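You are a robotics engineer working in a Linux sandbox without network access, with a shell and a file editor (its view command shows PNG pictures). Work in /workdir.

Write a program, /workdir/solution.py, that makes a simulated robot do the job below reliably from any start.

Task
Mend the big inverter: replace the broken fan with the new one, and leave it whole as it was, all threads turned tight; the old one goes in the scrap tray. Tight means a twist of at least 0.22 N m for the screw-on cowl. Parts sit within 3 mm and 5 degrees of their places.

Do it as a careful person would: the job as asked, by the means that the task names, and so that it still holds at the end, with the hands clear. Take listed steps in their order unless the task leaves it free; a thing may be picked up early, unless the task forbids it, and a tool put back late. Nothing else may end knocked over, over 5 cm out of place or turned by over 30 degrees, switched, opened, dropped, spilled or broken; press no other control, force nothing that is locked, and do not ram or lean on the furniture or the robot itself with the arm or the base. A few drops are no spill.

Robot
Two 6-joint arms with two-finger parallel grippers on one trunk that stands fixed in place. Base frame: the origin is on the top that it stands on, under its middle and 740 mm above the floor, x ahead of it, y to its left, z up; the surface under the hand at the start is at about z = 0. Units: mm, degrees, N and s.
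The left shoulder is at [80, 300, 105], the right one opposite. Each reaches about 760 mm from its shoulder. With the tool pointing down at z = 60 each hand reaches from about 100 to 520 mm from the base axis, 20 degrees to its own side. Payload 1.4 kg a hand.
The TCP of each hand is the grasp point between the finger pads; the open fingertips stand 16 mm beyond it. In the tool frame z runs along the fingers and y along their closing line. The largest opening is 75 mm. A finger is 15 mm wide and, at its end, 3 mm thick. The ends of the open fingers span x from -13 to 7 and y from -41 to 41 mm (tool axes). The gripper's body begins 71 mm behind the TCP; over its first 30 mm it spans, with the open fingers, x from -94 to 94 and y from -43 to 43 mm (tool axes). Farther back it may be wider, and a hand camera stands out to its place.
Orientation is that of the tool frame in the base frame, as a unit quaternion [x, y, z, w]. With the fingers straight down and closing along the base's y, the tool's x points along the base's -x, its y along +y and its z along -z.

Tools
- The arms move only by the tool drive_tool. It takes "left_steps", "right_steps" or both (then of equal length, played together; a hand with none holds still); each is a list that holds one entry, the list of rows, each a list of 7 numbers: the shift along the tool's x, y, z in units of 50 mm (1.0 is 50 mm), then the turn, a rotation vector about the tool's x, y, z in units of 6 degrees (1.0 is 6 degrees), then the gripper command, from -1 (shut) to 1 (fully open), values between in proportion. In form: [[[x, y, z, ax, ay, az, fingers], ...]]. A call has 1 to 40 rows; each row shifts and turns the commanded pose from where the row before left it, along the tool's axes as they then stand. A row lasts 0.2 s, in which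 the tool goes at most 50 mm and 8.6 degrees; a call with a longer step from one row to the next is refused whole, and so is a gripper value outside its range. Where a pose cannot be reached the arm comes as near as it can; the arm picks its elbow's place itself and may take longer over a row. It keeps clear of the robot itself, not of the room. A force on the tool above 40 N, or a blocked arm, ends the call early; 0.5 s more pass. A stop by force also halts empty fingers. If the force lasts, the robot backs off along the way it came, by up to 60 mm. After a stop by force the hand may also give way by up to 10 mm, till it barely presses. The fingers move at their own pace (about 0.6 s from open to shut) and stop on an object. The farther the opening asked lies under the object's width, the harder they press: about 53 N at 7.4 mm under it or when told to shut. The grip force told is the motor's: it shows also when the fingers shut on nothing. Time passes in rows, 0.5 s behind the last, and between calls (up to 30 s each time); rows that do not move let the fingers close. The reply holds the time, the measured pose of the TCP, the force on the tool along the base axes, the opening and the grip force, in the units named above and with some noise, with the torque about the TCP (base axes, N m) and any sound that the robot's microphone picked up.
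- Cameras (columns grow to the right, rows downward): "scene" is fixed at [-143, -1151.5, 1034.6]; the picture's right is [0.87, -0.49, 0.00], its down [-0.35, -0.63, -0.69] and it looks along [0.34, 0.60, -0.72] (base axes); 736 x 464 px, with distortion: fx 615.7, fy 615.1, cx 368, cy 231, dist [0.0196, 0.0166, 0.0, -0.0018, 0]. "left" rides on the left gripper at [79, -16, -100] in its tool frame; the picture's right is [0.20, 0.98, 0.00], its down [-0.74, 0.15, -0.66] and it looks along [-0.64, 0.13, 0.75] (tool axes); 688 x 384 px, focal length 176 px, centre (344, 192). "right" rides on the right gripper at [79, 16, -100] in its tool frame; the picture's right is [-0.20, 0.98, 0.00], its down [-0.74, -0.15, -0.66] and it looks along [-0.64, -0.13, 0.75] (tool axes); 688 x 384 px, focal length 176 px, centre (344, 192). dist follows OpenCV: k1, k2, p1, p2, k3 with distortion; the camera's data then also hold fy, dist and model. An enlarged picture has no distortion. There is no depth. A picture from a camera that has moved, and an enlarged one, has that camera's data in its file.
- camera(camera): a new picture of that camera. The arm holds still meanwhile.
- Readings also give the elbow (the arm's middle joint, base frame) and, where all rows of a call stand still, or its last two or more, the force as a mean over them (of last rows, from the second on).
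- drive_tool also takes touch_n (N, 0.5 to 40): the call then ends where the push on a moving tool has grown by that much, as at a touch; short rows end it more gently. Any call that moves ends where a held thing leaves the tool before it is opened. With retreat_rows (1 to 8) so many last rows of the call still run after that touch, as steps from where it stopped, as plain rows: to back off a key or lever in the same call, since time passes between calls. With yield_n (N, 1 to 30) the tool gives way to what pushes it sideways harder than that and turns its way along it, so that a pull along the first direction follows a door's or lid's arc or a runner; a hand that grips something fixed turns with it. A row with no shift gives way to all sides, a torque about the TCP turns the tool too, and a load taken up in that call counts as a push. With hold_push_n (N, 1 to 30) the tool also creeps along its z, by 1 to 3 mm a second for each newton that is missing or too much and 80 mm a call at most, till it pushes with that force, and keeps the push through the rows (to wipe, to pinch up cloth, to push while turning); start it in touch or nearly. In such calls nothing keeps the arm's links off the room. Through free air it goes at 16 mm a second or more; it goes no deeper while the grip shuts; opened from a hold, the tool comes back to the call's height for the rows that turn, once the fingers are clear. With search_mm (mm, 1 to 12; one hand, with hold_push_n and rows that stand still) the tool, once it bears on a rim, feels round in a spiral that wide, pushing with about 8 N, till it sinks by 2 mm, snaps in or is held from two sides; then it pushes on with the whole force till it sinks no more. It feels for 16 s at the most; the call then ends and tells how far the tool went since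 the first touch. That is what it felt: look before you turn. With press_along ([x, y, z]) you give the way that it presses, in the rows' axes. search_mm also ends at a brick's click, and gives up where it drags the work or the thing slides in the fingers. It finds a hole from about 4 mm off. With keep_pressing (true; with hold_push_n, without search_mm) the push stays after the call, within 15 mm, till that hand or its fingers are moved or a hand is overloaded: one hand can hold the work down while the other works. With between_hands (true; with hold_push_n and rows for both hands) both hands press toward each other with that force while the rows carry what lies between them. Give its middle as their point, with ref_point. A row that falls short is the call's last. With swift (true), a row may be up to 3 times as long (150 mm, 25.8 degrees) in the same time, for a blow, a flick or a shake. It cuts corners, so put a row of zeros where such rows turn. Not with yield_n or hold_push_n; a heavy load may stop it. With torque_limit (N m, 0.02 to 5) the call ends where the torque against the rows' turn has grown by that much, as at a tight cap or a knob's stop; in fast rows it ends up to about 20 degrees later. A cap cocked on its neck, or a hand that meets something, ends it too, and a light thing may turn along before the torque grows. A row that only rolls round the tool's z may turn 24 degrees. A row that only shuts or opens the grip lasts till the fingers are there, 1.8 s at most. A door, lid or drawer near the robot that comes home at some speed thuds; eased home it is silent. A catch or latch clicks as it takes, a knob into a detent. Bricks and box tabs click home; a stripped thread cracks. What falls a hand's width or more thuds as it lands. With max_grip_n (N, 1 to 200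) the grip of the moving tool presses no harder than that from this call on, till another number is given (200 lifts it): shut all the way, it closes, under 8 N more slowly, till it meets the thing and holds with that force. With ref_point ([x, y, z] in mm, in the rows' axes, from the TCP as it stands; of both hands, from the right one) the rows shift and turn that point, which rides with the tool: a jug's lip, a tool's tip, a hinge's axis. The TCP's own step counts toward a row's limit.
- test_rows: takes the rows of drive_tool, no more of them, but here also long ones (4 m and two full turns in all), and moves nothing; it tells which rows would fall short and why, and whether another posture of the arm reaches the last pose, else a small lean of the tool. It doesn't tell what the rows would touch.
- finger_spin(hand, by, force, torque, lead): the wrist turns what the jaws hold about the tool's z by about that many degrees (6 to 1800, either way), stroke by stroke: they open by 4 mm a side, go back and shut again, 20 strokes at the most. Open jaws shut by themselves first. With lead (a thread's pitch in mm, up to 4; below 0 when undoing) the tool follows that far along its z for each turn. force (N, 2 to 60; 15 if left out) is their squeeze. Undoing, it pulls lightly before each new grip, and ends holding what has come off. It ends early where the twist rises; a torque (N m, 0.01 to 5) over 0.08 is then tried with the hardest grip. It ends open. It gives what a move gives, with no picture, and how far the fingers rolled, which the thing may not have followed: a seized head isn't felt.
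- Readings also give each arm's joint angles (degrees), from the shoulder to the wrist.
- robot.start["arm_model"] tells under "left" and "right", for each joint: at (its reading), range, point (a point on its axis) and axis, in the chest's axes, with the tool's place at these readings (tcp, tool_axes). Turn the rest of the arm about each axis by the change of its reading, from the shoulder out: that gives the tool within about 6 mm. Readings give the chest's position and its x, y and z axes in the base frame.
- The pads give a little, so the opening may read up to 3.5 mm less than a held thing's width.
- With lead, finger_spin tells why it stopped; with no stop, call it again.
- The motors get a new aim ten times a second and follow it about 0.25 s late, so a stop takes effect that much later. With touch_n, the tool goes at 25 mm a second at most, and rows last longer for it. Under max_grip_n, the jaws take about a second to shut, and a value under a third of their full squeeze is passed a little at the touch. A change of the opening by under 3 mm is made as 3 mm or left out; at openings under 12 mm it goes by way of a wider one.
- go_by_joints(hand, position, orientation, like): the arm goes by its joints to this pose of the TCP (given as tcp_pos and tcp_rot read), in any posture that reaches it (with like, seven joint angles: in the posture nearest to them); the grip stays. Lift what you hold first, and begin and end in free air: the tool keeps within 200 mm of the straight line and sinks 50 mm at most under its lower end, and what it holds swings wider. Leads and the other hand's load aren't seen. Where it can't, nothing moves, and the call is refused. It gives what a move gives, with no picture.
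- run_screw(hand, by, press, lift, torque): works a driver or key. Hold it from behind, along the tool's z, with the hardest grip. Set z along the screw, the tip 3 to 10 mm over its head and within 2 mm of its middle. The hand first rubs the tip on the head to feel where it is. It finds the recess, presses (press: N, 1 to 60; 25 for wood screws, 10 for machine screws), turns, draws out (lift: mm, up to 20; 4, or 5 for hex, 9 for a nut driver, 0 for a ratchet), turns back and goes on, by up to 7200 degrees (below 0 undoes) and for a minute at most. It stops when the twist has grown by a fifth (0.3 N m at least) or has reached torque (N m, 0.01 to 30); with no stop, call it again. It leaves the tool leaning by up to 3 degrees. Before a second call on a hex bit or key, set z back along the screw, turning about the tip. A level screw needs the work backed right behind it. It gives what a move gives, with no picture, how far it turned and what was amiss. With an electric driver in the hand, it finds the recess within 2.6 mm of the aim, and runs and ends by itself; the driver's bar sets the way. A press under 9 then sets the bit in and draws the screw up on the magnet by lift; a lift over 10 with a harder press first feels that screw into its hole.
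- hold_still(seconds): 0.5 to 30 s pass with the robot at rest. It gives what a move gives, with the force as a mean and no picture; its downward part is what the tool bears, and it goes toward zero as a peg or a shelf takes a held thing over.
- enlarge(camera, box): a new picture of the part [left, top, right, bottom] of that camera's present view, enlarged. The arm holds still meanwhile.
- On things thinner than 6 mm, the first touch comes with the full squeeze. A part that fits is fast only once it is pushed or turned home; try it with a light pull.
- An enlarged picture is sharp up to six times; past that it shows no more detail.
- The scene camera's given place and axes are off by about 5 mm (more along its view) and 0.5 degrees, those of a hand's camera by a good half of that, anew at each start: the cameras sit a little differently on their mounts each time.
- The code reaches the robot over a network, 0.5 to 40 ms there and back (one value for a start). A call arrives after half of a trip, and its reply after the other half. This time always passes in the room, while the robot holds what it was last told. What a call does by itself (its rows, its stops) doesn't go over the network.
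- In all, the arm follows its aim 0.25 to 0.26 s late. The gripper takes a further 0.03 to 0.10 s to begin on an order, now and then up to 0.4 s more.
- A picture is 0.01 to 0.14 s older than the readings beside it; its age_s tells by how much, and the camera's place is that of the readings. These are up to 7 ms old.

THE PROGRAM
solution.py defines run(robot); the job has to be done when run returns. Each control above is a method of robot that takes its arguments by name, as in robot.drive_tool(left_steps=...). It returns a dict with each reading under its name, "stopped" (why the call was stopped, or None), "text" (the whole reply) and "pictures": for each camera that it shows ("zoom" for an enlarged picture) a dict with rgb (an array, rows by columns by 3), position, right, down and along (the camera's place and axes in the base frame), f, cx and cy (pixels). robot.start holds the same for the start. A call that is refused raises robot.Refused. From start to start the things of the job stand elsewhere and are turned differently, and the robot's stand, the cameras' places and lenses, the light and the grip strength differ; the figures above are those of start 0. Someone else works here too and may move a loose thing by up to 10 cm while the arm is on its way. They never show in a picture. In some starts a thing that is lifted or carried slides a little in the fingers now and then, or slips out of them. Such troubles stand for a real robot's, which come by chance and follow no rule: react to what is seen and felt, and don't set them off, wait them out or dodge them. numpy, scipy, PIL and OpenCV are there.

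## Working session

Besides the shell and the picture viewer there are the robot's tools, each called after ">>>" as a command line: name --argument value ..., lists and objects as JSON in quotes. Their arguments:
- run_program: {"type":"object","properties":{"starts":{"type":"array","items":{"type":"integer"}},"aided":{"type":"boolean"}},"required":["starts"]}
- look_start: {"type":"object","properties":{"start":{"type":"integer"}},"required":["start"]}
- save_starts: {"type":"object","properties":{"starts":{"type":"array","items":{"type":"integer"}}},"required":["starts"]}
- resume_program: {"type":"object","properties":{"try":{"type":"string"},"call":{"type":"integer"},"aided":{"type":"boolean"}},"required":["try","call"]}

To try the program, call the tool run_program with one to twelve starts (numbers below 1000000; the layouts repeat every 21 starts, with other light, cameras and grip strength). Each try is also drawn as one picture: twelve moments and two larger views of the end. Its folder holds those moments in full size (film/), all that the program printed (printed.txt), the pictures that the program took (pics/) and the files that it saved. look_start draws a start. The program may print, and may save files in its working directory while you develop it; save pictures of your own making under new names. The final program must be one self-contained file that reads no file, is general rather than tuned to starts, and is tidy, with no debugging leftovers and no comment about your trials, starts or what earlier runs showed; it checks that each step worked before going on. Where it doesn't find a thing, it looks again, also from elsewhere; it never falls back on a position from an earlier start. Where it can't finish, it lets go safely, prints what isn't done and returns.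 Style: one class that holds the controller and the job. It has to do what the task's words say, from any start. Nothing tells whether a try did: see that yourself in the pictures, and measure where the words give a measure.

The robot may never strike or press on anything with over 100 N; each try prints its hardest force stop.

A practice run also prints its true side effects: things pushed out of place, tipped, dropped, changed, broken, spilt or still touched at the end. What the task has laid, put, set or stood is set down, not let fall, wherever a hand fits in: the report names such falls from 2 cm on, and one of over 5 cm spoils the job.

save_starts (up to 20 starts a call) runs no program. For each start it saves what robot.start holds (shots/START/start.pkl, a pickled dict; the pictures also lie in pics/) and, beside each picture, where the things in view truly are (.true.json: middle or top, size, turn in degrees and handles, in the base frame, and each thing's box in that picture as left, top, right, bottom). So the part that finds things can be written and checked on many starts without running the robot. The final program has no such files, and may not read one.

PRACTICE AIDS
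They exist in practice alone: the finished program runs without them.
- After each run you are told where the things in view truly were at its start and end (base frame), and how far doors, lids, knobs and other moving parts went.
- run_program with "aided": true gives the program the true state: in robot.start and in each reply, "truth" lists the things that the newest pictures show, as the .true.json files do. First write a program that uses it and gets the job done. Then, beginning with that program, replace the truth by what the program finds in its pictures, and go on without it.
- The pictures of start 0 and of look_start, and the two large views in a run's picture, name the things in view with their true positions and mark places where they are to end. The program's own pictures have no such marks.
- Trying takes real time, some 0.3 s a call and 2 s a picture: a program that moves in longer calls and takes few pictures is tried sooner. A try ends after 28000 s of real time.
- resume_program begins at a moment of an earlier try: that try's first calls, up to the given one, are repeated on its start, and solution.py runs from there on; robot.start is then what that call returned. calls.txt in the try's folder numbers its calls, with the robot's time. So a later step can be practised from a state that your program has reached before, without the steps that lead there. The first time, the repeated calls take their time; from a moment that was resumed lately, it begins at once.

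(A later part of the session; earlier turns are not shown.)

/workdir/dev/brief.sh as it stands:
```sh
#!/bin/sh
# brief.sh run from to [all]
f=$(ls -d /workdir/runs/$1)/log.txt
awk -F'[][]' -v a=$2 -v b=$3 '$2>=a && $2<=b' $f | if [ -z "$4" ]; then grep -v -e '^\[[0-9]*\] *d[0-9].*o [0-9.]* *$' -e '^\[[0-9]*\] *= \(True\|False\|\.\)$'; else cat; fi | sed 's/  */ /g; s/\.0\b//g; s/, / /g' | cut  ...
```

```bash
cd /workdir; sed -n 140,506p src/part1.py
```

```text
    """The twelve edges of a box, each as its own set of samples."""
    lines = [((x, -half_y, z), (x, half_y, z)) for x in (-half_x, half_x) for z in (low, high)]
    lines += [((-half_x, y, z), (half_x, y, z)) for y in (-half_y, half_y) for z in (low, high)]
    lines += [((x, y, low), (x, y, high)) for x in (-half_x, half_x) for y in (-half_y, half_y)]
    return [edge(start, end, (1, 1, 1), (ZERO, ZERO), round(length(np.subtract(end, start))))[2:-2:step]
            for start, end in lines]


def cup_form(radius, top, yaws, marks, *edges):
    """A cup with its mouth down, as it looks from any side; the marks tell how it is turned.

    It can rest on its handle and, unless it is flat, on its wall.
    """
    flat, sides = top < radius / 2, range(0, 360, 30)
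    flanks = [edge((radius, 0, 2), (radius, 0, top - 2), X, (turn(-side * Z)[:3, 0], -turn(side * Z)[:3, 0]), top // 5)
              for side in (3.2, -3.2)]
    rings = [circle(radius, 0, X, ZERO, 64), circle(radius - 4, 0, X, -Z, 64), circle(radius - 4, top - 4, X, -Z),
             circle(radius - 0.6, top - 0.6, X, ZERO, 64)]
    return Record(edges=tinted(ZERO, spun(72, *flanks), *rings, *edges), marks=tinted(ZERO, *marks), yaws=yaws,
                  turns=range(0, 360, 6), sides=sides, half=radius, hollow=True, flat=flat,
                  rests=[(180, 0)] + [(90, side) for side in sides if not flat],
                  solids=[drum([radius], (top - 4, top)), *wall(radius - 3, radius, (0, top))])


PALE, BLUE, BROWN = (0, 0.5, 0.5), (0, 0, 1), (1.3, 0, -0.9)
RED, YELLOW, NEUTRAL = (1, -0.5, -0.5), (0.2, 0.8, -1), (-1, 0, 1)


def fan_model(hue, tones, *edges):
    hole, bar = circle(27.9, 25, X), (17.7, 5.7, 25, 40.7)
    solids = [block((-30, 30), (-30, 30), (0, 25)), block((-18, 18), (-6, 6), (25, 41))]
    form = Record(edges=tinted(ZERO, *box_lines(30, 30, 0, 25, 4), hole, circle(27.9, 0, X, -Z)), solids=solids[:1],
                  marks=tinted(ZERO, *box_lines(*bar, 3), spun(2, edge((-26, 2.5, 0), (26, 2.5, 0), Y, (-Z, -Z), 14))),
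                  yaws=np.arange(0, 90, 15), turns=range(0, 360, 90), sides=range(0, 360, 90), half=30, hollow=False,
                  flat=False, rests=[*grid([90], range(0, 360, 90)), *grid([127], (0, 180)), *grid([146], (90, 270))])
    return Record(
        top=25, height=41, radius=34, span=42, period=180, likeness=90, hue=hue, tones=tones, bar=box_lines(*bar),
        edges=np.vstack([tinted(PALE, hole[abs(hole[:, 0, 1]) > 8]), *edges]), solids=solids, form=form,
        entry=86, seat=55, rest=57, hold=35.5, widths=(12, 36), grips=range(0, 360, 90), rise=50)


def inverter_model():
    body = [block((-178, -31), (-78, 78), (0, 85)), block((31, 88), (-78, 78), (0, 85)),
            block((-31, 31), (31, 78), (0, 85)), block((-31, 31), (-78, -31), (0, 85))]
    lid = outline(125, 75.6, 85, -1, 0, 10)
    lid[:, 0, 0] -= 45
    edges = tinted(RED, lid, outline(35, 35, 85, 1), circle(50.3, 98, X, -X, 96), circle(50.3, 85, X, X, 96))
    return Record(top=85, radius=70, span=62, period=360, likeness=360, hue=None, bar=[], edges=edges,
                  solids=body + wall(46.7, 50.3, (85, 98)))


MODELS = {
    "inverter": inverter_model(),
    "cowl": Record(
        top=44, height=64, radius=55, span=55, period=180, likeness=18, hue=NEUTRAL, tones=(0, 1),
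        bar=box_lines(23.7, 6.7, 44, 63.7),
        edges=tinted(PALE, stripes(20, 31.5, 48.5, 2.25, 44, 3), circle(30, 44, X, Z, 20), circle(50, 44, -X, Z, 20)),
        solids=[drum([55], (0, 44)), block((-24, 24), (-7, 7), (44, 64))],
        form=cup_form(55, 44, (0, 6, 12), box_lines(23.7, 6.7, 44, 63.7, 2), stripes(20, 31.5, 48.5, 2.25, 44, 3)),
        entry=98, seat=86, rest=92, hold=55.5, widths=(14, 48), grips=range(0, 360, 90), rise=42),
    "filter": Record(
        top=19, height=34, radius=45, span=45, period=60, likeness=60, hue=(-0.6, 0, 1), tones=(0.75, 9), bar=[],
        edges=tinted(PALE, stripes(6, 11, 39, 1.6, 19.8, 6), circle(40.9, 19, X), circle(45.1, 19, -X, -X)),
        solids=[drum([45], (0, 19)), drum([9], (19, 34))],
        form=cup_form(45, 19, (0, 15, 30, 45), [circle(9, 34, X, ZERO, 16)],
                      stripes(6, 11, 39, 1.6, 19.8, 5), circle(41, 19, X)),
        entry=98, seat=85, rest=85, hold=30, widths=(17, 17), grips=range(0, 360, 30), rise=36),
    "old fan": fan_model(NEUTRAL, (0.3, 9), tinted(BLUE, silhouette(30, 25, -1))),
    "new fan": fan_model((-1.5, 0, 1), (0, 1), tinted(BROWN, silhouette(30, 25, 1)),
                         tinted(PALE, outline(30, 30, 24.6, -1, 1))),
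    "tray": Record(
        top=30, radius=60, span=90, period=180, likeness=180, hue=(0, 1, -1), bar=[],
        edges=tinted(YELLOW, outline(70, 60, 30, -1, -1, 6, 10), outline(68, 58, 1, -1, 1, 6, 10)),
        solids=[block((-68, 68), (-58, 58), (1, 4))] + [block((s * 66, s * 68), (-58, 58), (1, 30)) for s in (1, -1)]
        + [block((-68, 68), (s * 56, s * 58), (1, 30)) for s in (1, -1)]),
}


def middle_of(model, pose):
    return pose[:3, 3] + model.top / 2 * pose[:3, 2]


def finger_points(opening, sides=(1, -1)):
    depth, back, out, side = grid(np.linspace(0, 1, 5), (0, 0.5, 1), (0, 1), sides).T
    return np.c_[5 - back * (12.5 + 63.5 * depth), side * (opening / 2 + out * (3.5 + 20.5 * depth)), 17 - 75 * depth]


def finger_solids(opening):
    return [solid(finger_points(opening, [side])) for side in (1, -1)]


def finger_shape(opening, camera_side):
    """The outlines of the far and the near fingertip, as the hand's camera sees them."""
    outlines = {-1: [(-25.1, 0.6, -5.1), (-7.2, 0.8, 16.6), (4.6, 1.05, 16.8), (4.7, 2.75, 16.8), (3.9, 6, 4.3),
                     (2.95, 9.05, -7.4)],
                1: [(-24.8, 0.75, -4.9), (-5.75, 0.65, 17.6), (4.1, 1.5, 16.45), (4.15, 3.2, 16.45), (3.8, 5.85, 4.25),
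                    (2.75, 8.55, -7.5)]}
    edges = []
    for nearness, corners in outlines.items():
        side = nearness * camera_side
        corners = (np.array(corners) + (0, opening / 2, 0)) * (1, side, 1)
        lighter = (-side * Y, -side * Y, Z, side * Y, side * Y)
        for start, end, way, count in zip(corners, corners[1:], lighter, (10, 4, 2, 6, 6)):
            edges.append(edge(start + 0.1 * (end - start), end - 0.1 * (end - start), way, (-Z, -Z), count))
    return Record(edges=tinted((1, 0, 0), *edges), solids=[])


def camera_pose(picture):
    axes = Rotation.from_matrix(np.array([picture["right"], picture["down"], picture["along"]]).T).as_matrix()
    return frame(picture["position"], axes)


def view_of(picture, pose):
    return Record(rgb=np.asarray(picture["rgb"], np.float32), pose=pose, dist=picture.get("dist"),
                  focal=np.array([picture["f"], picture.get("fy", picture["f"])]),
                  centre=np.array([picture["cx"], picture["cy"]]))


def project(view, points):
    local = (points - view.pose[:3, 3]) @ view.pose[:3, :3]
    flat = local[..., :2] / np.maximum(local[..., 2:], 1)
    if view.dist is not None:
        square = np.minimum((flat ** 2).sum(-1, keepdims=True), 4)
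        flat = flat * (1 + square * (view.dist[0] + square * view.dist[1]))
    return flat * view.focal + view.centre


def pixels_per_mm(view, point):
    return view.focal[0] / max((point - view.pose[:3, 3]) @ view.pose[:3, 2], 30)


def sample(image, pixels, outside=0.0):
    """The image at rows and columns of pixel places."""
    pixels = np.clip(pixels, -9, 9999).astype(np.float32)
    return np.concatenate([cv2.remap(image, part, None, cv2.INTER_LINEAR, borderValue=(outside,) * 4)
                           for part in np.array_split(pixels, len(pixels) // 30000 + 1)])


def hidden(eye, points, bodies):
    """Which points lie behind one of the bodies, a list of (pose, solid, slack)."""
    covered = np.zeros(len(points), bool)
    for pose, body, slack in bodies:
        normals = body.planes[:, :3] @ pose[:3, :3].T
        height = (points - pose[:3, 3]) @ normals.T + body.planes[:, 3] - slack
        rate = (eye - points) @ normals.T + 1e-9
        enters = np.where(rate < 0, -height / rate, 0).max(1)
        leaves = np.where(rate > 0, -height / rate, 1).min(1)
        covered |= np.maximum(enters, 0) < np.minimum(leaves, 1)
    return covered


def visible(view, pose, shape, bodies=()):
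    """The samples of a shape's edges that neither it nor other bodies hide."""
    rays = np.linalg.solve(pose, view.pose[:, 3])[:3] - shape.edges[:, 0]
    faces = shape.edges[:, 3:5]
    edges = shape.edges[((rays[:, None] * faces).sum(2) >= 0.01 * length(rays)[:, None] * length(faces)).all(1)]
    points, bodies = placed(pose, edges[:, 0]), [(pose, part, -0.8) for part in shape.solids] + list(bodies)
    pixels = project(view, points)
    inside = ((pixels > 4) & (pixels < np.array(view.rgb.shape[1::-1]) - 5)).all(1)
    return edges[inside & ~hidden(view.pose[:3, 3], points, bodies)]


def edge_pixels(view, pose, edges):
    """Where the samples fall in the picture, and the unit steps across to their lighter sides."""
    pixels, ahead, aside = (project(view, placed(pose, edges[:, 0] + 0.1 * way)) for way in (0, edges[:, 1], edges[:, 2]))
    across = (ahead - pixels)[:, ::-1] * (-1, 1)
    across *= (np.sign((across * (aside - pixels)).sum(1)) / (length(across) + 1e-12))[:, None]
    return pixels, across


def slope_fields(view, blur):
    """The slopes of each colour along the picture's rows and columns, as shares of the brightness."""
    smooth = cv2.GaussianBlur(view.rgb, (0, 0), blur)
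    return [np.gradient(smooth, axis=axis) * np.float32(blur) / (smooth.mean(2, keepdims=True) + 15) for axis in (1, 0)]


def match(view, fields, pose, shape, offsets, bodies=()):
    """How well (up to 1) the edges lie on the picture's slopes, for the pose shifted by each of the offsets."""
    edges = visible(view, pose, shape, bodies)
    if len(edges) < 6:
        return np.zeros(len(offsets))
    across = edge_pixels(view, pose, edges)[1]
    pixels = project(view, placed(pose, edges[:, 0]) + offsets[:, None])
    right, down = (np.einsum("ijk,jk->ij", sample(field, pixels), edges[:, 5]) for field in fields)
    return ((right * across[:, 0] + down * across[:, 1]) / (np.hypot(right, down) + 0.06)).sum(1) / (len(edges) + 6)


def find_edges(view, pose, edges, reach):
    """For each sample the nearby point of the picture where it gets lighter fastest, and how clearly."""
    pixels, across = edge_pixels(view, pose, edges)
    steps = around(reach + 3, 0.5)
    lines = pixels[:, None] + steps[:, None] * across[:, None]
    colours = np.mean([sample(view.rgb, lines + side * across[:, None, ::-1] * (-1, 1)) for side in around(2, 1)], 0)
    slopes = 2 * gaussian_filter1d(colours, 1.8, axis=1, order=1)
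    slopes = (slopes * edges[:, None, 5]).sum(2) if edges[:, 5].any() else length(slopes) / 1.7
    favoured = slopes * np.exp(-0.35 * (steps / reach) ** 2)
    best, row = favoured[:, 6:-6].argmax(1) + 6, np.arange(len(edges))
    before, peak, after = (slopes[row, best + i] for i in (-1, 0, 1))
    offset = steps[best] + 0.25 * np.clip((before - after) / np.minimum(before - 2 * peak + after, -1e-6), -2, 2)
    clarity = peak / (colours[row, best].mean(1) + 15) * (peak + 0.2 >= np.maximum(before, after))
    return pixels + offset[:, None] * across, across, np.clip((clarity - 0.008) / 0.04, 0, 1)


def fit(view, pose, shape, spread, bodies=(), reach=3.0):
    """Fit a shape to a picture, from a pose that is known to within spread (six values).

    Gives the pose, the share of the visible samples that lie on an edge, and their number.
    """
    prior, firmness = pose, np.diag(np.array(spread, float) ** -2)
    scale = pixels_per_mm(view, placed(pose, shape.edges[:, 0]).mean(0))
    for span in np.maximum([reach * scale, 0.7 * reach * scale, 0.4 * reach * scale, 3, 2], 2):
        shown = visible(view, pose, shape, bodies)
        if len(shown) < 12:
            return prior, 0.0, 0
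        found, across, clarity = find_edges(view, pose, shown, span)
        for narrowing in (2, 3, 4.5, 6):
            points = placed(pose, shown[:, 0])
            pixels = project(view, points)
            misses = ((found - pixels) * across).sum(1)
            rates = np.stack([((project(view, points + 0.01 * way) - pixels) * across).sum(1) for way in (X, Y, Z)], 1)
            rates = 100 * np.c_[rates, np.radians(np.cross(points - pose[:3, 3], rates))]
            noise = max(0.8, span / narrowing)
            weighted = rates.T * clarity / (1 + (misses / noise) ** 2) ** 2 / noise ** 2
            pose = nudged(pose, np.linalg.solve(weighted @ rates + firmness,
                                                weighted @ misses + firmness @ gap(pose, prior)))
    good = (abs(misses) < max(1.2, 0.4 * scale)) & (clarity > 0.1)
    return pose, good.mean(), int(good.sum())


def blobs(view, model, z, xs, ys, step=4.0):
    """Places, best first, where a patch of the thing's hue and size stands out on all sides."""
    xs, ys = (np.arange(low - 120, high + 120, step) for low, high in (xs, ys))
    points = grid(xs, ys, [z + model.top]).reshape(len(xs), len(ys), 3)
    hues = cv2.GaussianBlur(np.log(view.rgb + 8) @ np.float32(model.hue), (0, 0), 1)
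    plan = sample(hues, project(view, points), np.nan)
    plan[np.isnan(plan)] = np.median(hues)
    x, y = np.meshgrid(*[around(1.6 * model.radius + 16, step)] * 2, indexing="ij")
    radius, sector = np.hypot(x, y), np.arctan2(y, x) // (np.pi / 4) % 8
    ring = (radius > 1.6 * model.radius) & (radius < 1.6 * model.radius + 16)
    inner, *outer = (cv2.filter2D(plan, -1, (mask / mask.sum()).astype(np.float32))
                     for mask in [radius < 0.9 * model.radius] + [ring & (sector == i) for i in range(8)])
    contrast = inner - np.sort(outer, axis=0)[2:7].mean(0)
    border = round(120 / step)
    peaks = (contrast == maximum_filter(contrast, round(model.radius / step))) & (contrast > 0.04)
    peaks[:border] = peaks[-border:] = peaks[:, :border] = peaks[:, -border:] = False
    order = np.argsort(-contrast[peaks])
    return points[peaks][order] - model.top * Z, contrast[peaks][order]


def bar_evidence(view, pose, model, bodies):
    """How clearly the picture shows lines, lighter or darker, where the grip bar has its edges."""
    total, step = 0.0, pixels_per_mm(view, pose[:3, 3] + model.top * Z) / 4
    for line in model.bar:
        shown = visible(view, pose, Record(edges=line, solids=model.solids), bodies)
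        if len(shown) > 3:
            pixels, across = edge_pixels(view, pose, shown)
            grey = sample(view.rgb, pixels[:, None] + around(8, 1)[:, None] * step * across[:, None]).mean(2)
            slopes = gaussian_filter1d(np.log(grey + 10), 1.5, axis=1, order=1)[:, 4:-4]
            agreement = abs((slopes / (abs(slopes) + 0.005)).mean(0)).max()
            total += length(pixels[-1] - pixels[0]) * (agreement - 0.4)
    return total


def recognise(view, model, guesses, offsets, spread, bodies=(), enough=0.6):
    """The thing's pose, fitted from the likeliest of the shifted guesses, or None where it isn't there."""
    fields = slope_fields(view, max(1.3 * pixels_per_mm(view, guesses[0][:3, 3] + model.top * Z), 1))
    scores = np.array([match(view, fields, guess, model, offsets, bodies) for guess in guesses])
    turns, fits = np.array([gap(guesses[0], guess)[3:] for guess in guesses]), []
    for _ in range(4):
        guess, offset = np.unravel_index(scores.argmax(), scores.shape)
        pose = shift(*offsets[offset]) @ guesses[guess]
        for reach in (3, 2):
            pose, share, count = fit(view, pose, model, spread, bodies, reach)
        fits.append((share * count / (count + 6), share >= enough and count >= 22, pose))
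        if share > 0.85 and count > 40:
            break
        scores[np.ix_(length(turns - turns[guess]) < 9, length(offsets - offsets[offset]) < 5)] = -1
    _, found, pose = max(fits, key=lambda entry: entry[0])
    return pose if found else None


def along_bar(view, pose, model, bodies):
    """Of the turns in which a thing's body looks alike, that which its grip bar shows."""
    turns = [pose @ turn(angle * Z) for angle in range(0, model.period, model.likeness)]
    return max(turns, key=lambda turned: bar_evidence(view, turned, model, bodies))


def grain(view, blur):
    """The direction of the picture's sharp edges, whichever side is lighter, as cosine and sine of twice their angle."""
    blur = max(blur, 1)
    right, down = (fine - broad / 3 for fine, broad in zip(slope_fields(view, blur), slope_fields(view, 3 * blur)))
    strength = (right ** 2 + down ** 2).mean(2, keepdims=True) + 0.012 ** 2
    return np.dstack([(right ** 2 - down ** 2).mean(2), 2 * (right * down).mean(2)]) / strength


def edge_grain(view, pose, edges):
    """Where the samples fall in the picture, the grain they should find there, and weights that undo their crowding."""
    pixels, across = edge_pixels(view, pose, edges)
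    apart = cdist(pixels, pixels) / pixels_per_mm(view, pose[:3, 3])
    return pixels, np.c_[across[:, 0] ** 2 - across[:, 1] ** 2, 2 * across.prod(1)], 1 / np.maximum(1 - apart / 5, 0).sum(1)


def likely_attitudes(view, model, middle):
    """Out of all attitudes of a thing near a point, the distinct poses that suit the picture best."""
    scale, reach, trials = pixels_per_mm(view, middle), 11, []
    cell, ray = 3 * scale, (middle - view.pose[:3, 3]) / length(middle - view.pose[:3, 3])
    field = cv2.GaussianBlur(grain(view, 0.8 * scale), (0, 0), 2.2 * scale)
    field = cv2.resize(field, None, fx=1 / cell, fy=1 / cell, interpolation=cv2.INTER_AREA)
    windows = sliding_window_view(np.pad(field, [(reach, reach + 1)] * 2 + [(0, 0)]), [2 * reach + 1] * 2, (0, 1))
    for index, yaw in grid(range(300), model.form.yaws):
        attitude = (upright(*middle, 137.508 * index) @ turn(np.degrees(np.arccos(1 - (index + 0.5) / 150)) * Y)
                    @ upright(0, 0, -model.top / 2, yaw))
        edges = visible(view, attitude, model.form)
        for depth in (-16, 0, 16, 32):
            pose = frame(depth * ray) @ attitude
            pixels, ways, weights = edge_grain(view, pose, edges)
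            columns, rows = np.clip((pixels + 0.5) / cell, 0, field.shape[1::-1]).astype(int).T
            scores = np.tensordot(ways * weights[:, None], windows[rows, columns], 2) / np.sqrt(weights.sum() + 10)
            offset = np.subtract(np.unravel_index(scores.argmax(), scores.shape), reach)[::-1] * cell
            trials.append((scores.max(), frame(view.pose[:3, :2] @ offset / pixels_per_mm(view, pose[:3, 3])) @ pose))
    poses = []
    for _, pose in sorted(trials, key=lambda trial: -trial[0])[:500]:
        if all(length(pose[:3, 3] - other[:3, 3]) > 15 or pose[:3, 2] @ other[:3, 2] < 0.95 for other in poses):
            poses.append(pose)
    return poses[:12]


def redness(view, points):
    """The share of the points at which the picture shows the inverter's red."""
    colours = sample(view.rgb, project(view, points)[None])[0]
    return np.mean(colours @ RED > 0.25 * colours.sum(1))


def tone(view, points):
    """How light the picture is at the points, against the whole of it; blue tells it best on the brown bench."""
    return np.median(sample(view.rgb, project(view, points)[None])[0, :, 2]) / np.median(view.rgb.mean(2))


def recognise_tumbled(view, model, guess, bodies):
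    """The pose of a thing that lies in any attitude near a guess, or None; of its like turns, that nearest the guess."""
    middle = middle_of(model, guess)
    field = grain(view, 0.35 * pixels_per_mm(view, middle))
    marked = Record(edges=np.vstack([model.form.edges, model.form.marks]), solids=model.form.solids + model.solids[1:])

    def support(pose, shape):
        edges = visible(view, pose, shape, bodies)
        if len(edges) == 0:
            return 0.0, 0.0
        pixels, ways, weights = edge_grain(view, pose, edges)
        agreement = weights @ (sample(field, pixels[None])[0] * ways).sum(1)
        return agreement - 0.3 * weights.sum(), agreement / (weights.sum() + 20)

    def ranked(poses, shape):
        for reach in (4, 2.5, 1.5):
            poses = [fit(view, pose, shape, [10] * 6, bodies, reach)[0] for pose in poses]
        return sorted(poses, key=lambda pose: support(pose, shape), reverse=True)

    def by_marks(pose):
        turns = [pose @ flip @ turn(angle * Z) for flip in (np.eye(4), shift(0, 0, model.top) @ turn(180 * Y))
                 for angle in model.form.turns]
        return max(turns, key=lambda turned: support(turned, marked)[0] - 0.03 * length(gap(guess, turned)[3:]))

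    best = ranked(map(by_marks, ranked([guess, *likely_attitudes(view, model, middle)], model.form)[:5]), marked)[0]
    for steps in np.random.default_rng(0).normal(0, 4, (4, 10, 6)):
        best = ranked([best, *(nudged(best, step) for step in steps)], marked)[0]
    best = by_marks(best)
    return best if support(best, marked)[1] > 0.48 else None
```

```bash
cd /workdir; dev/brief.sh 052_start116 485 501 all | cut -c1-170; dev/brief.sh 052_start116 817 836 all | cut -c1-170; grep -n "thud\|heard" runs/052_start116/log.txt | cut -c1-60,120-200
```

```text
[485] v66 tray OK <415.4 -148.3 -1.8 y-72.6 l0.4> 1.00 53 truth ([414 -150] 0 -72 0)
[485] = True
[485] put right <415.5 -148.3 2.2 y17.4 l0.4>
[486] d2 <413.4 -148.3 90.5 y16.6 l30.5> e [ 4.3 2.1 1.7 0.5 -1.2 -0.2] F [-3.5 -2 -1.9] Tz 0.04 o 11.2 
[487] d1 <408.9 -150.4 88.6 y16.7 l29.4> e [ 0.1 -0.3 -0.4 0. -0.2 -0.2] F [4.4 2.3 -0.7] Tz 0.04 o 11.2 
[487] lower right <408.9 -150.5 43.8 y16.8 l29.2> 20
[488] d2 <405.5 -151.9 83.8 y16.7 l28.4> e [-2.7 -2.9 0.9 -0.4 0.7 -0.5] F [-4.5 -0.8 -0.6] Tz -0.03 o 11.2 
[489] d2 <406.4 -152.1 75.9 y16.6 l28.4> e [-2.5 -1.6 -1.1 -0.4 0.7 -0.3] F [1.1 1.4 1.3] Tz -0.01 o 11.2 
[490] d2 <409.7 -151.5 71.3 y16.5 l29> e [ 0.7 -1. 0.3 -0.2 0.1 -0.3] F [1.2 1.3 1.3] Tz -0.05 o 11.2 
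[491] d2 <409.6 -151.6 66.2 y16.4 l29.3> e [ 0.2 -0.2 1.2 -0.1 -0.1 -0.3] F [0.1 -0.4 2.6] Tz -0.02 o 11.2 
[492] d2 <409.6 -151.3 59.4 y16.7 l29.1> e [ 0.7 -0.9 0.2 0. 0.2 -0.1] F [0.1 1.4 2.1] Tz -0.06 o 11.2 
[493] d2 <408.5 -151.7 52.8 y16.7 l29.2> e [-1. 0.1 -0.5 -0.1 -0. 0.1] F [0.4 -0.7 2.6] Tz -0.03 o 11.2 
[494] d2 <409 -150.5 47.1 y16.9 l29.2> e [-0. 0.2 -0.3 -0. -0. 0.1] F [0.3 0.1 1.5] Tz -0.07 o 11.2 
[495] d2 <409.7 -149.8 43.4 y16.9 l29.4> e [ 1.1 -0.1 2. 0.1 -0.1 0. ] F [-0.2 0.2 7.5] Tz -0.1 o 11.2 
[496] d2 <410.2 -149.6 43.5 y16.9 l29.9> e [ 1.2 0.8 8.1 0.3 -0.7 0.1] F [-3.9 -2.9 0.2] Tz -0.03 o 11.2 STOP row 2 the force on the tool changed by as muc 
[497] d4 <410.9 -149.2 44 y16.9 l29.8> e [ 1.8 1.7 14.4 0.3 -0.5 0.3] F [-4.4 -2.5 -1.5] Tz 0.05 o 11.2 STOP row 3 the force on the tool changed by as muc 
[497] = 0.19
[498] d1 <410.7 -149.3 44.1 y16.9 l29.8> e [ 0.3 -1.3 0.1 0. 0. -0.1] F [-4.8 -2 -2.3] Tz 0 o 11.2 
[499] d1 <410.6 -149.4 44 y16.9 l29.6> e [ 0.2 -1.3 -0. -0.1 0.2 -0.3] F [-4.6 -1.6 -0.8] Tz -0.03 o 27.2 
[500] d6 <411.8 -148.8 86.9 y16.9 l29.5> e [ 1.7 0.1 -2.1 -0. 0.1 0. ] F [-0.3 0.2 -3.1] Tz 0.01 o 27.2 
[500] look right old fan 18
[501] v67 old fan OK <416.4 -146.9 3 y17.3 l0.2> 0.81 85 truth ([415 -149] 4 -162 0)
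[501] = True
[501] PRINT Done: scrap the old fan.
[501] STEP fit_new_fan real 1704s
[501] insert new fan ((0 0) (180 0))
[501] fetch new fan .
[501] plan new fan ((<404.5 270.1 57.8 y-89.7 l0.4> 0) (<404.5 270.1 57.8 y90.3 l0.4> 0))
[501] = (left grip(w36 c11 phi0) <230 219.7 0 y60 l0>)
[501] travel right <226.1 -335.3 205 y-12 l12>
[817] v108 inverter OK <404.6 270 -0.1 y-89.6 l0.2> 0.96 48 truth ([402 321] 0 -89 0)
[817] = True
[818] d2 <399.5 272.4 192.5 y-14.6 l19.2> e [-1.9 1. 2.1 -0.2 0.3 -0.4] F [-2.6 0.8 -1.2] Tz 0.07 o 13 
[819] d1 <401.3 272.3 190.7 y-14.6 l19.4> e [-0.2 -0.3 0.2 -0.1 0.1 -0.6] F [0.6 1.3 1.6] Tz -0.05 o 13 
[819] lower left <401.3 271.5 166.5 y-14.3 l19.4> 5
[820] d2 <401 270.4 185.5 y-14.9 l19> e [-0.4 -1.1 -2.2 -0.1 0.5 -0.6] F [5 -0.1 1.2] Tz -0.05 o 13 
[821] d1 <401.6 270.1 184 y-14.5 l19.2> e [ 0.3 -1.4 -0.8 -0.1 0.2 -0.2] F [6.1 1 1.8] Tz -0.07 o 13 
[822] d2 <401.2 270.1 181.3 y-14.5 l19.4> e [-0. 0.4 -0.6 -0.1 0. 0. ] F [5.8 0 2.2] Tz -0.07 o 13 
[823] d2 <401.7 271.7 179.8 y-14.2 l19.6> e [ 0.4 0.2 0.8 -0.1 -0.1 0.1] F [4.2 0.2 0.8] Tz -0.04 o 13 
[824] d2 <402 271.8 176.8 y-14.1 l19.4> e [0.7 0.1 0.7 0. 0. 0.1] F [4.4 -1.4 2.3] Tz -0.06 o 13 
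[825] d2 <401.4 272.1 172.8 y-14 l19.3> e [ 0.1 1.2 -0.3 -0.1 0.1 0.3] F [5.2 -0.3 2.1] Tz -0.03 o 13 
[826] d2 <401.1 272.1 169.5 y-14 l19.4> e [-0.2 -0.2 -0.8 -0. 0. -0. ] F [5.4 -0.4 2] Tz -0.01 o 13 
[827] d2 <401.7 272.2 169 y-14.1 l19.5> e [ 0.3 -0.3 1.6 0.1 -0.1 0.1] F [4.8 0.2 1.7] Tz -0.05 o 13 
[828] d2 <400.5 271.9 166.1 y-14.2 l19.6> e [-0.8 0.1 1.6 -0. -0.2 0.1] F [-1.3 1 -0.2] Tz -0.05 o 13 STOP row 2 the force on the tool changed by as much 
[829] d3 <400.5 271.7 166 y-14.2 l19.7> e [-0.8 0.2 4.5 0.1 -0.3 0.1] F [-3.6 1 -3.6] Tz 0 o 13 STOP row 3 the force on the tool changed by as much 
[830] d3 <400.5 271.7 166 y-14.2 l19.6> e [-0.8 0.3 4.5 0.1 -0.2 0.1] F [-1.1 0.3 1.4] Tz -0.02 o 13 STOP row 3 the force on the tool changed by as much 
[830] = -0.53
[830] = left
[831] d1 <400.6 271.5 165.8 y-14.2 l19.3> e [ 0.1 -0.2 -0.1 0.1 0.3 -0.1] F [-6.4 1.6 -1.7] Tz -0.01 o 13 
[832] d1 <400.5 271.5 166 y-14.2 l19.4> e [ 0. 0.2 0.1 0. 0.2 -0.1] F [-1.2 -0.4 -0.8] Tz 0.03 o 29 
[833] d4 <404 271.3 196.3 y-14.2 l19.6> e [ 3.5 0.5 0.2 0.1 -0.2 0.1] F [-5.6 -0.6 -4.4] Tz 0.04 o 29 
[833] PRINT Done: screw the cowl on tight.
[833] STEP <lambda> real 2422s
[833] travel left <226.1 335.3 205 y12 l12>
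[834] d1 <406.8 271.1 204.7 y-14.3 l20> e [ 2.8 0. -0.3 -0.2 -0.3 0.1] F [-4.8 0.2 -3] Tz -0.01 o 29 
[835] d13 <230.3 335.1 208.2 y10.7 l15.2> e [ 4.1 0.3 3.1 -0.1 -0.3 -1. ] F [0.7 -1.1 2.3] Tz -0.07 o 29 
[836] d1 <224.5 335.7 204.4 y12 l14.4> e [-1.6 0.1 -0.6 -0. 0.6 0.1] F [1.8 1.2 2.5] Tz -0.08 o 29 
[836] STEP <lambda> real 2425s
588:[364]     d5 <401.0 271.3 108.8 y-0.1 l30.5> e [ 1.1  0.  ['heard: pop']
595:[369]     d13 <470.8 74.5 178.0 y-28.8 l34.3> e [  66.5 0.04 o 75.1  ['heard: thud']
1109:[692]    d7 <402.5 272.4 100.9 y0.7 l20.1> e [ 0.1  0.2TOP row 5 the force on the tool changed by as much ['heard: snap']
1252:[784]      d5 <375.2 135.6 193.7 y-14.7 l20.5> e [33.3 1  ['heard: thud']
```

```bash
cd /workdir; for d in runs/052_*; do echo $d $(grep -c INJECT $d/log.txt) thuds: $(grep -B1 thud $d/log.txt | grep INJECT | sed 's/.*INJECT//' | tr '\n' ';'); done; grep -l "slipped" runs/0{28,37,51}_*/printed.txt | while read f; do d=$(dirname $f); echo $d $(grep -c slipped $f) $(grep -c thud $d/log.txt); done
```

```text
runs/052_start115 2 thuds: cowl 0.79;
runs/052_start116 5 thuds: old fan 0.45; cowl 0.23;
runs/052_start117 5 thuds:
runs/052_start118 4 thuds:
runs/052_start119 3 thuds: filter 0.16;
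runs/052_start120 4 thuds:
runs/052_start121 2 thuds: filter 0.21;
runs/052_start122 4 thuds: filter 0.6; cowl 0.13;
runs/052_start123 4 thuds: cowl 0.13;
runs/052_start124 4 thuds: old fan 0.68; filter 0.28;
runs/052_start125 6 thuds: filter 0.82; new fan 0.12; cowl 0.28;
runs/052_start126 4 thuds: filter 0.85;
runs/028_start53 1 0
runs/028_start58 1 0
runs/028_start59 1 0
runs/028_start60 1 0
runs/028_start65 1 0
runs/028_start66 1 0
runs/037_start101 1 0
runs/037_start102 1 0
runs/037_start91 1 1
runs/037_start93 1 0
runs/037_start98 1 0
runs/051_start103 1 0
```

```bash
cd /workdir; cp -r src src_v7; cat dev/ed.py; cat dev/sim.py; cat dev/rs.sh src/resume.py; grep -n "PRINT\|INJECT" runs/052_start124/log.txt | cut -c1-140; grep TRUTH runs/052_start124/log.txt | tail -1 | cut -c1-600; ls runs/052_start124/state*
```

```text
class F:
    def __init__(s,p): s.p='/workdir/src/'+p; s.s=open(s.p).read()
    def __enter__(s): return s
    def __exit__(s,t,*a):
        if t is None: open(s.p,'w').write(s.s)
    def rep(s,a,b,n=1):
        assert s.s.count(a)>=1,'missing: '+a
        assert n!=1 or s.s.count(a)==1,'many: '+a
        s.s=s.s.replace(a,b)
    def between(s,a,b,new):
        assert s.s.count(a)==1,'count: '+a
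        i=s.s.index(a); j=s.s.index(b,i); s.s=s.s[:i]+new+s.s[j:]
"""Kinematic dry run of set_aside for tumbled things: planner + routes, no physics."""
import sys,os; os.environ['OMP_NUM_THREADS']='1'; os.environ['OPENBLAS_NUM_THREADS']='1'; sys.path.insert(0,'/workdir/dev')
from plans import *
ATT={'cowl':[(155,90),(180,0),(90,None)],'filter':[(180,0),(157,None)],'new fan':[(90,0),(90,90),(146,90),(127,0),(-1,None)]}
class Dry(Mender):
    def call(s,c,**k): return {'text':'','stopped':None}
    def drive(s,arm,joints,*a,**k):
        if len(joints)==0: raise ValueError('empty')
        s.low=min(s.low,s.leeway(arm,joints).min())
        arm.joints=joints[-1]; arm.reading=arm.command=forward(arm.build,arm.joints)[0]; return {'stopped':None}
    def set_fingers(s,arm,o): arm.opening=min(o,75)
    def clasp(s,arm,name,grip):
        arm.opening=grip.width; arm.grip=grip; arm.held=nudged(np.linalg.inv(grip.pose),s.rng.normal(0,1,6)*(2,0,2,0,2,0)); s.out.append(f'w{grip.width}')
    def look(s,*a): return True
    def search(s,*a): pass
    def check_load(s,arm): arm.measured=False
    def put(s,arm,place):
        name=arm.load; Mender.put(s,arm,place); s.out[-1]+=f'>{lean(place):.0f}'
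        if name in s.fallen: s.poses[name]=shift(*s.rng.normal(0,8,2),0)@s.poses[name]
    def approach(s,*a):
        r=Mender.approach(s,*a); s.bad+=not r; return r
def job(a):
    s,name,k,seed=a; rng=np.random.default_rng(seed); m=mk(s); m.__class__=Dry; m.rng=rng; m.out=[]; m.bad=0; m.low=99
    m.main.calibrated=True; mod=MODELS[name]; tilt,roll=ATT[name][k]; neck=m.poses['inverter'][:3,3]
    for a in m.arms: m.drive(a,m.within_reach(a,a.home)[None])
    m.poses.pop(name,None); pts=np.vstack([p.corners for p in mod.solids])
    for _ in range(3000):
        R=turn(rng.uniform(0,360)*Z)@turn((tilt if tilt>0 else rng.uniform(20,100))*Y)@turn((rng.uniform(0,360) if roll is None else roll)*Z)
        if tilt<0: p=frame(neck+[0,0,90+lean(R)*.08]-R[:3,2]*12.5)@R; break
        p=frame(neck+[*rng.uniform(-280,280,2),-placed(R,pts)[:,2].min()])@R
        if m.clearance(placed(p,pts),m.things()+m.furniture(m.main))>2 and m.distance(m.main,p)<500 and p[0,3]>80 and not m.on_inverter(middle_of(mod,p),20): break
    m.poses[name]=p; m.fallen={name}; t0=time.time(); d=m.distance(m.main,p); ok=0
    for _ in range(3):
        try: m.set_aside(name); ok=1; break
        except RuntimeError as e: m.out.append('!'+str(e)[:14])
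    return name,k,ok,' '.join(m.out) if ok else f'{s}/{seed} r{d:.0f} @{p[0,3]:.0f},{p[1,3]:.0f} '+' '.join(m.out),time.time()-t0,m.bad
if __name__=='__main__':
    from multiprocessing import Pool; from collections import Counter
    N=int(sys.argv[1]); jobs=[(i*2%21,n,k,i*100+k) for n in (sys.argv[2:] or ATT) for k in range(len(ATT[n])) for i in range(N)]
    res=[]
    with Pool(2) as P:
        for r in P.imap_unordered(job,jobs):
            res.append(r)
            if r[4]>25: print(str(r)[:90],flush=True)
    for key in sorted({r[:2] for r in res}):
        R=[r for r in res if r[:2]==key]; print(key[0],ATT[key[0]][key[1]],sum(r[2] for r in R),'/',len(R),f'max {max(r[4] for r in R):.0f}s','refused',sum(r[5] for r in R),dict(Counter(r[3] for r in R if r[2]).most_common(6)),[r[3][:60] for r in R if not r[2]][:4])
#!/bin/sh
# rs.sh RUNDIR STATE_CALL 'python body of SETUP(m)' : builds a resume solution
cd /workdir; dev/build.sh; cat src/resume.py >> solution.py
s=${1#*start}; k=$(ls runs/$1 | sed -n 's/^state\([0-9]*\).pkl/\1/p' | sort -n | awk -v n=$2 '$1<=n' | tail -1)
printf "STATE, FIRST = '/workdir/runs/$1/state$k.pkl', '/workdir/shots/$s/start.pkl'\ndef SETUP(m):\n    %s\n" "$3" >> solution.py


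# ---- development: go on from a pickled state at a resumed moment
def run(robot):
    m = object.__new__(Mender)
    vars(m).update(pickle.load(open(STATE, 'rb'))); m.robot = robot; _S.me = m; m.studied = None
    now = dict(robot.start); robot.start['pictures'] = pickle.load(open(FIRST, 'rb'))['pictures']
    for arm in m.arms:
        m.robot.start, keep = pickle.load(open(FIRST, 'rb')), m.robot.start
        new = m.new_arm(arm.name, arm.side); arm.home, arm.room = new.home, new.room; m.robot.start = keep
    m.take_readings(now)
    for arm in m.arms:
        arm.command = arm.reading; arm.fingers = -1.0 if arm.opening < 5 else min(arm.opening / 37.5 - 1, 1)
    SETUP(m)
76:[48] PRINT Done: find the parts.
223:[134]   INJECT cowl 0.68
258:[153] PRINT Setback: the cowl slipped out of the hand.
260:[153] PRINT Done: take the cowl off.
302:[175]   INJECT filter 0.27
327:[188] PRINT Setback: the filter slipped out of the hand.
388:[228] PRINT Done: take the filter out.
429:[250]  INJECT old fan 0.68
562:[307] PRINT Setback: the old fan slipped out of the hand.
764:[446] PRINT Done: scrap the old fan.
850:[505] PRINT Done: fit the new fan.
881:[523]   INJECT filter 0.28
898:[532] PRINT Setback: the filter slipped out of the hand.
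970:[577] PRINT Done: put the filter back.
979:[579] PRINT Setback: no grip on the cowl was within reach.
1034:[605] PRINT Setback: no grip on the cowl was within reach.
1043:[607] PRINT Setback: no grip on the cowl was within reach.
1052:[609] PRINT Setback: no grip on the cowl was within reach.
1061:[611] PRINT Setback: no grip on the cowl was within reach.
1070:[613] PRINT Setback: no grip on the cowl was within reach.
1079:[615] PRINT Setback: no grip on the cowl was within reach.
1088:[617] PRINT Setback: no grip on the cowl was within reach.
1097:[619] PRINT Setback: no grip on the cowl was within reach.
1106:[621] PRINT Setback: no grip on the cowl was within reach.
1108:[621] PRINT Not done (no grip on the cowl was within reach): screw the cowl on tight.
[621]   TRUTH [('big inverter', [375.0, -279.0], 0.0, -94.0, 0), ('new fan', [372.0, -324.0], 55.0, -93.0, 0), ('screw-on cowl', [420.0, -793.0], 0.0, -119.0, 0), ('scrap tray', [277.0, -636.0], 0.0, -59.0, 0), ('dust filter', [373.0, -325.0], 85.0, 146.0, 0), ('broken fan', [275.0, -637.0], 4.0, -59.0, 0)]
runs/052_start124/state0.pkl
runs/052_start124/state153.pkl
runs/052_start124/state228.pkl
runs/052_start124/state446.pkl
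runs/052_start124/state48.pkl
runs/052_start124/state505.pkl
runs/052_start124/state577.pkl
runs/052_start124/state621.pkl
```

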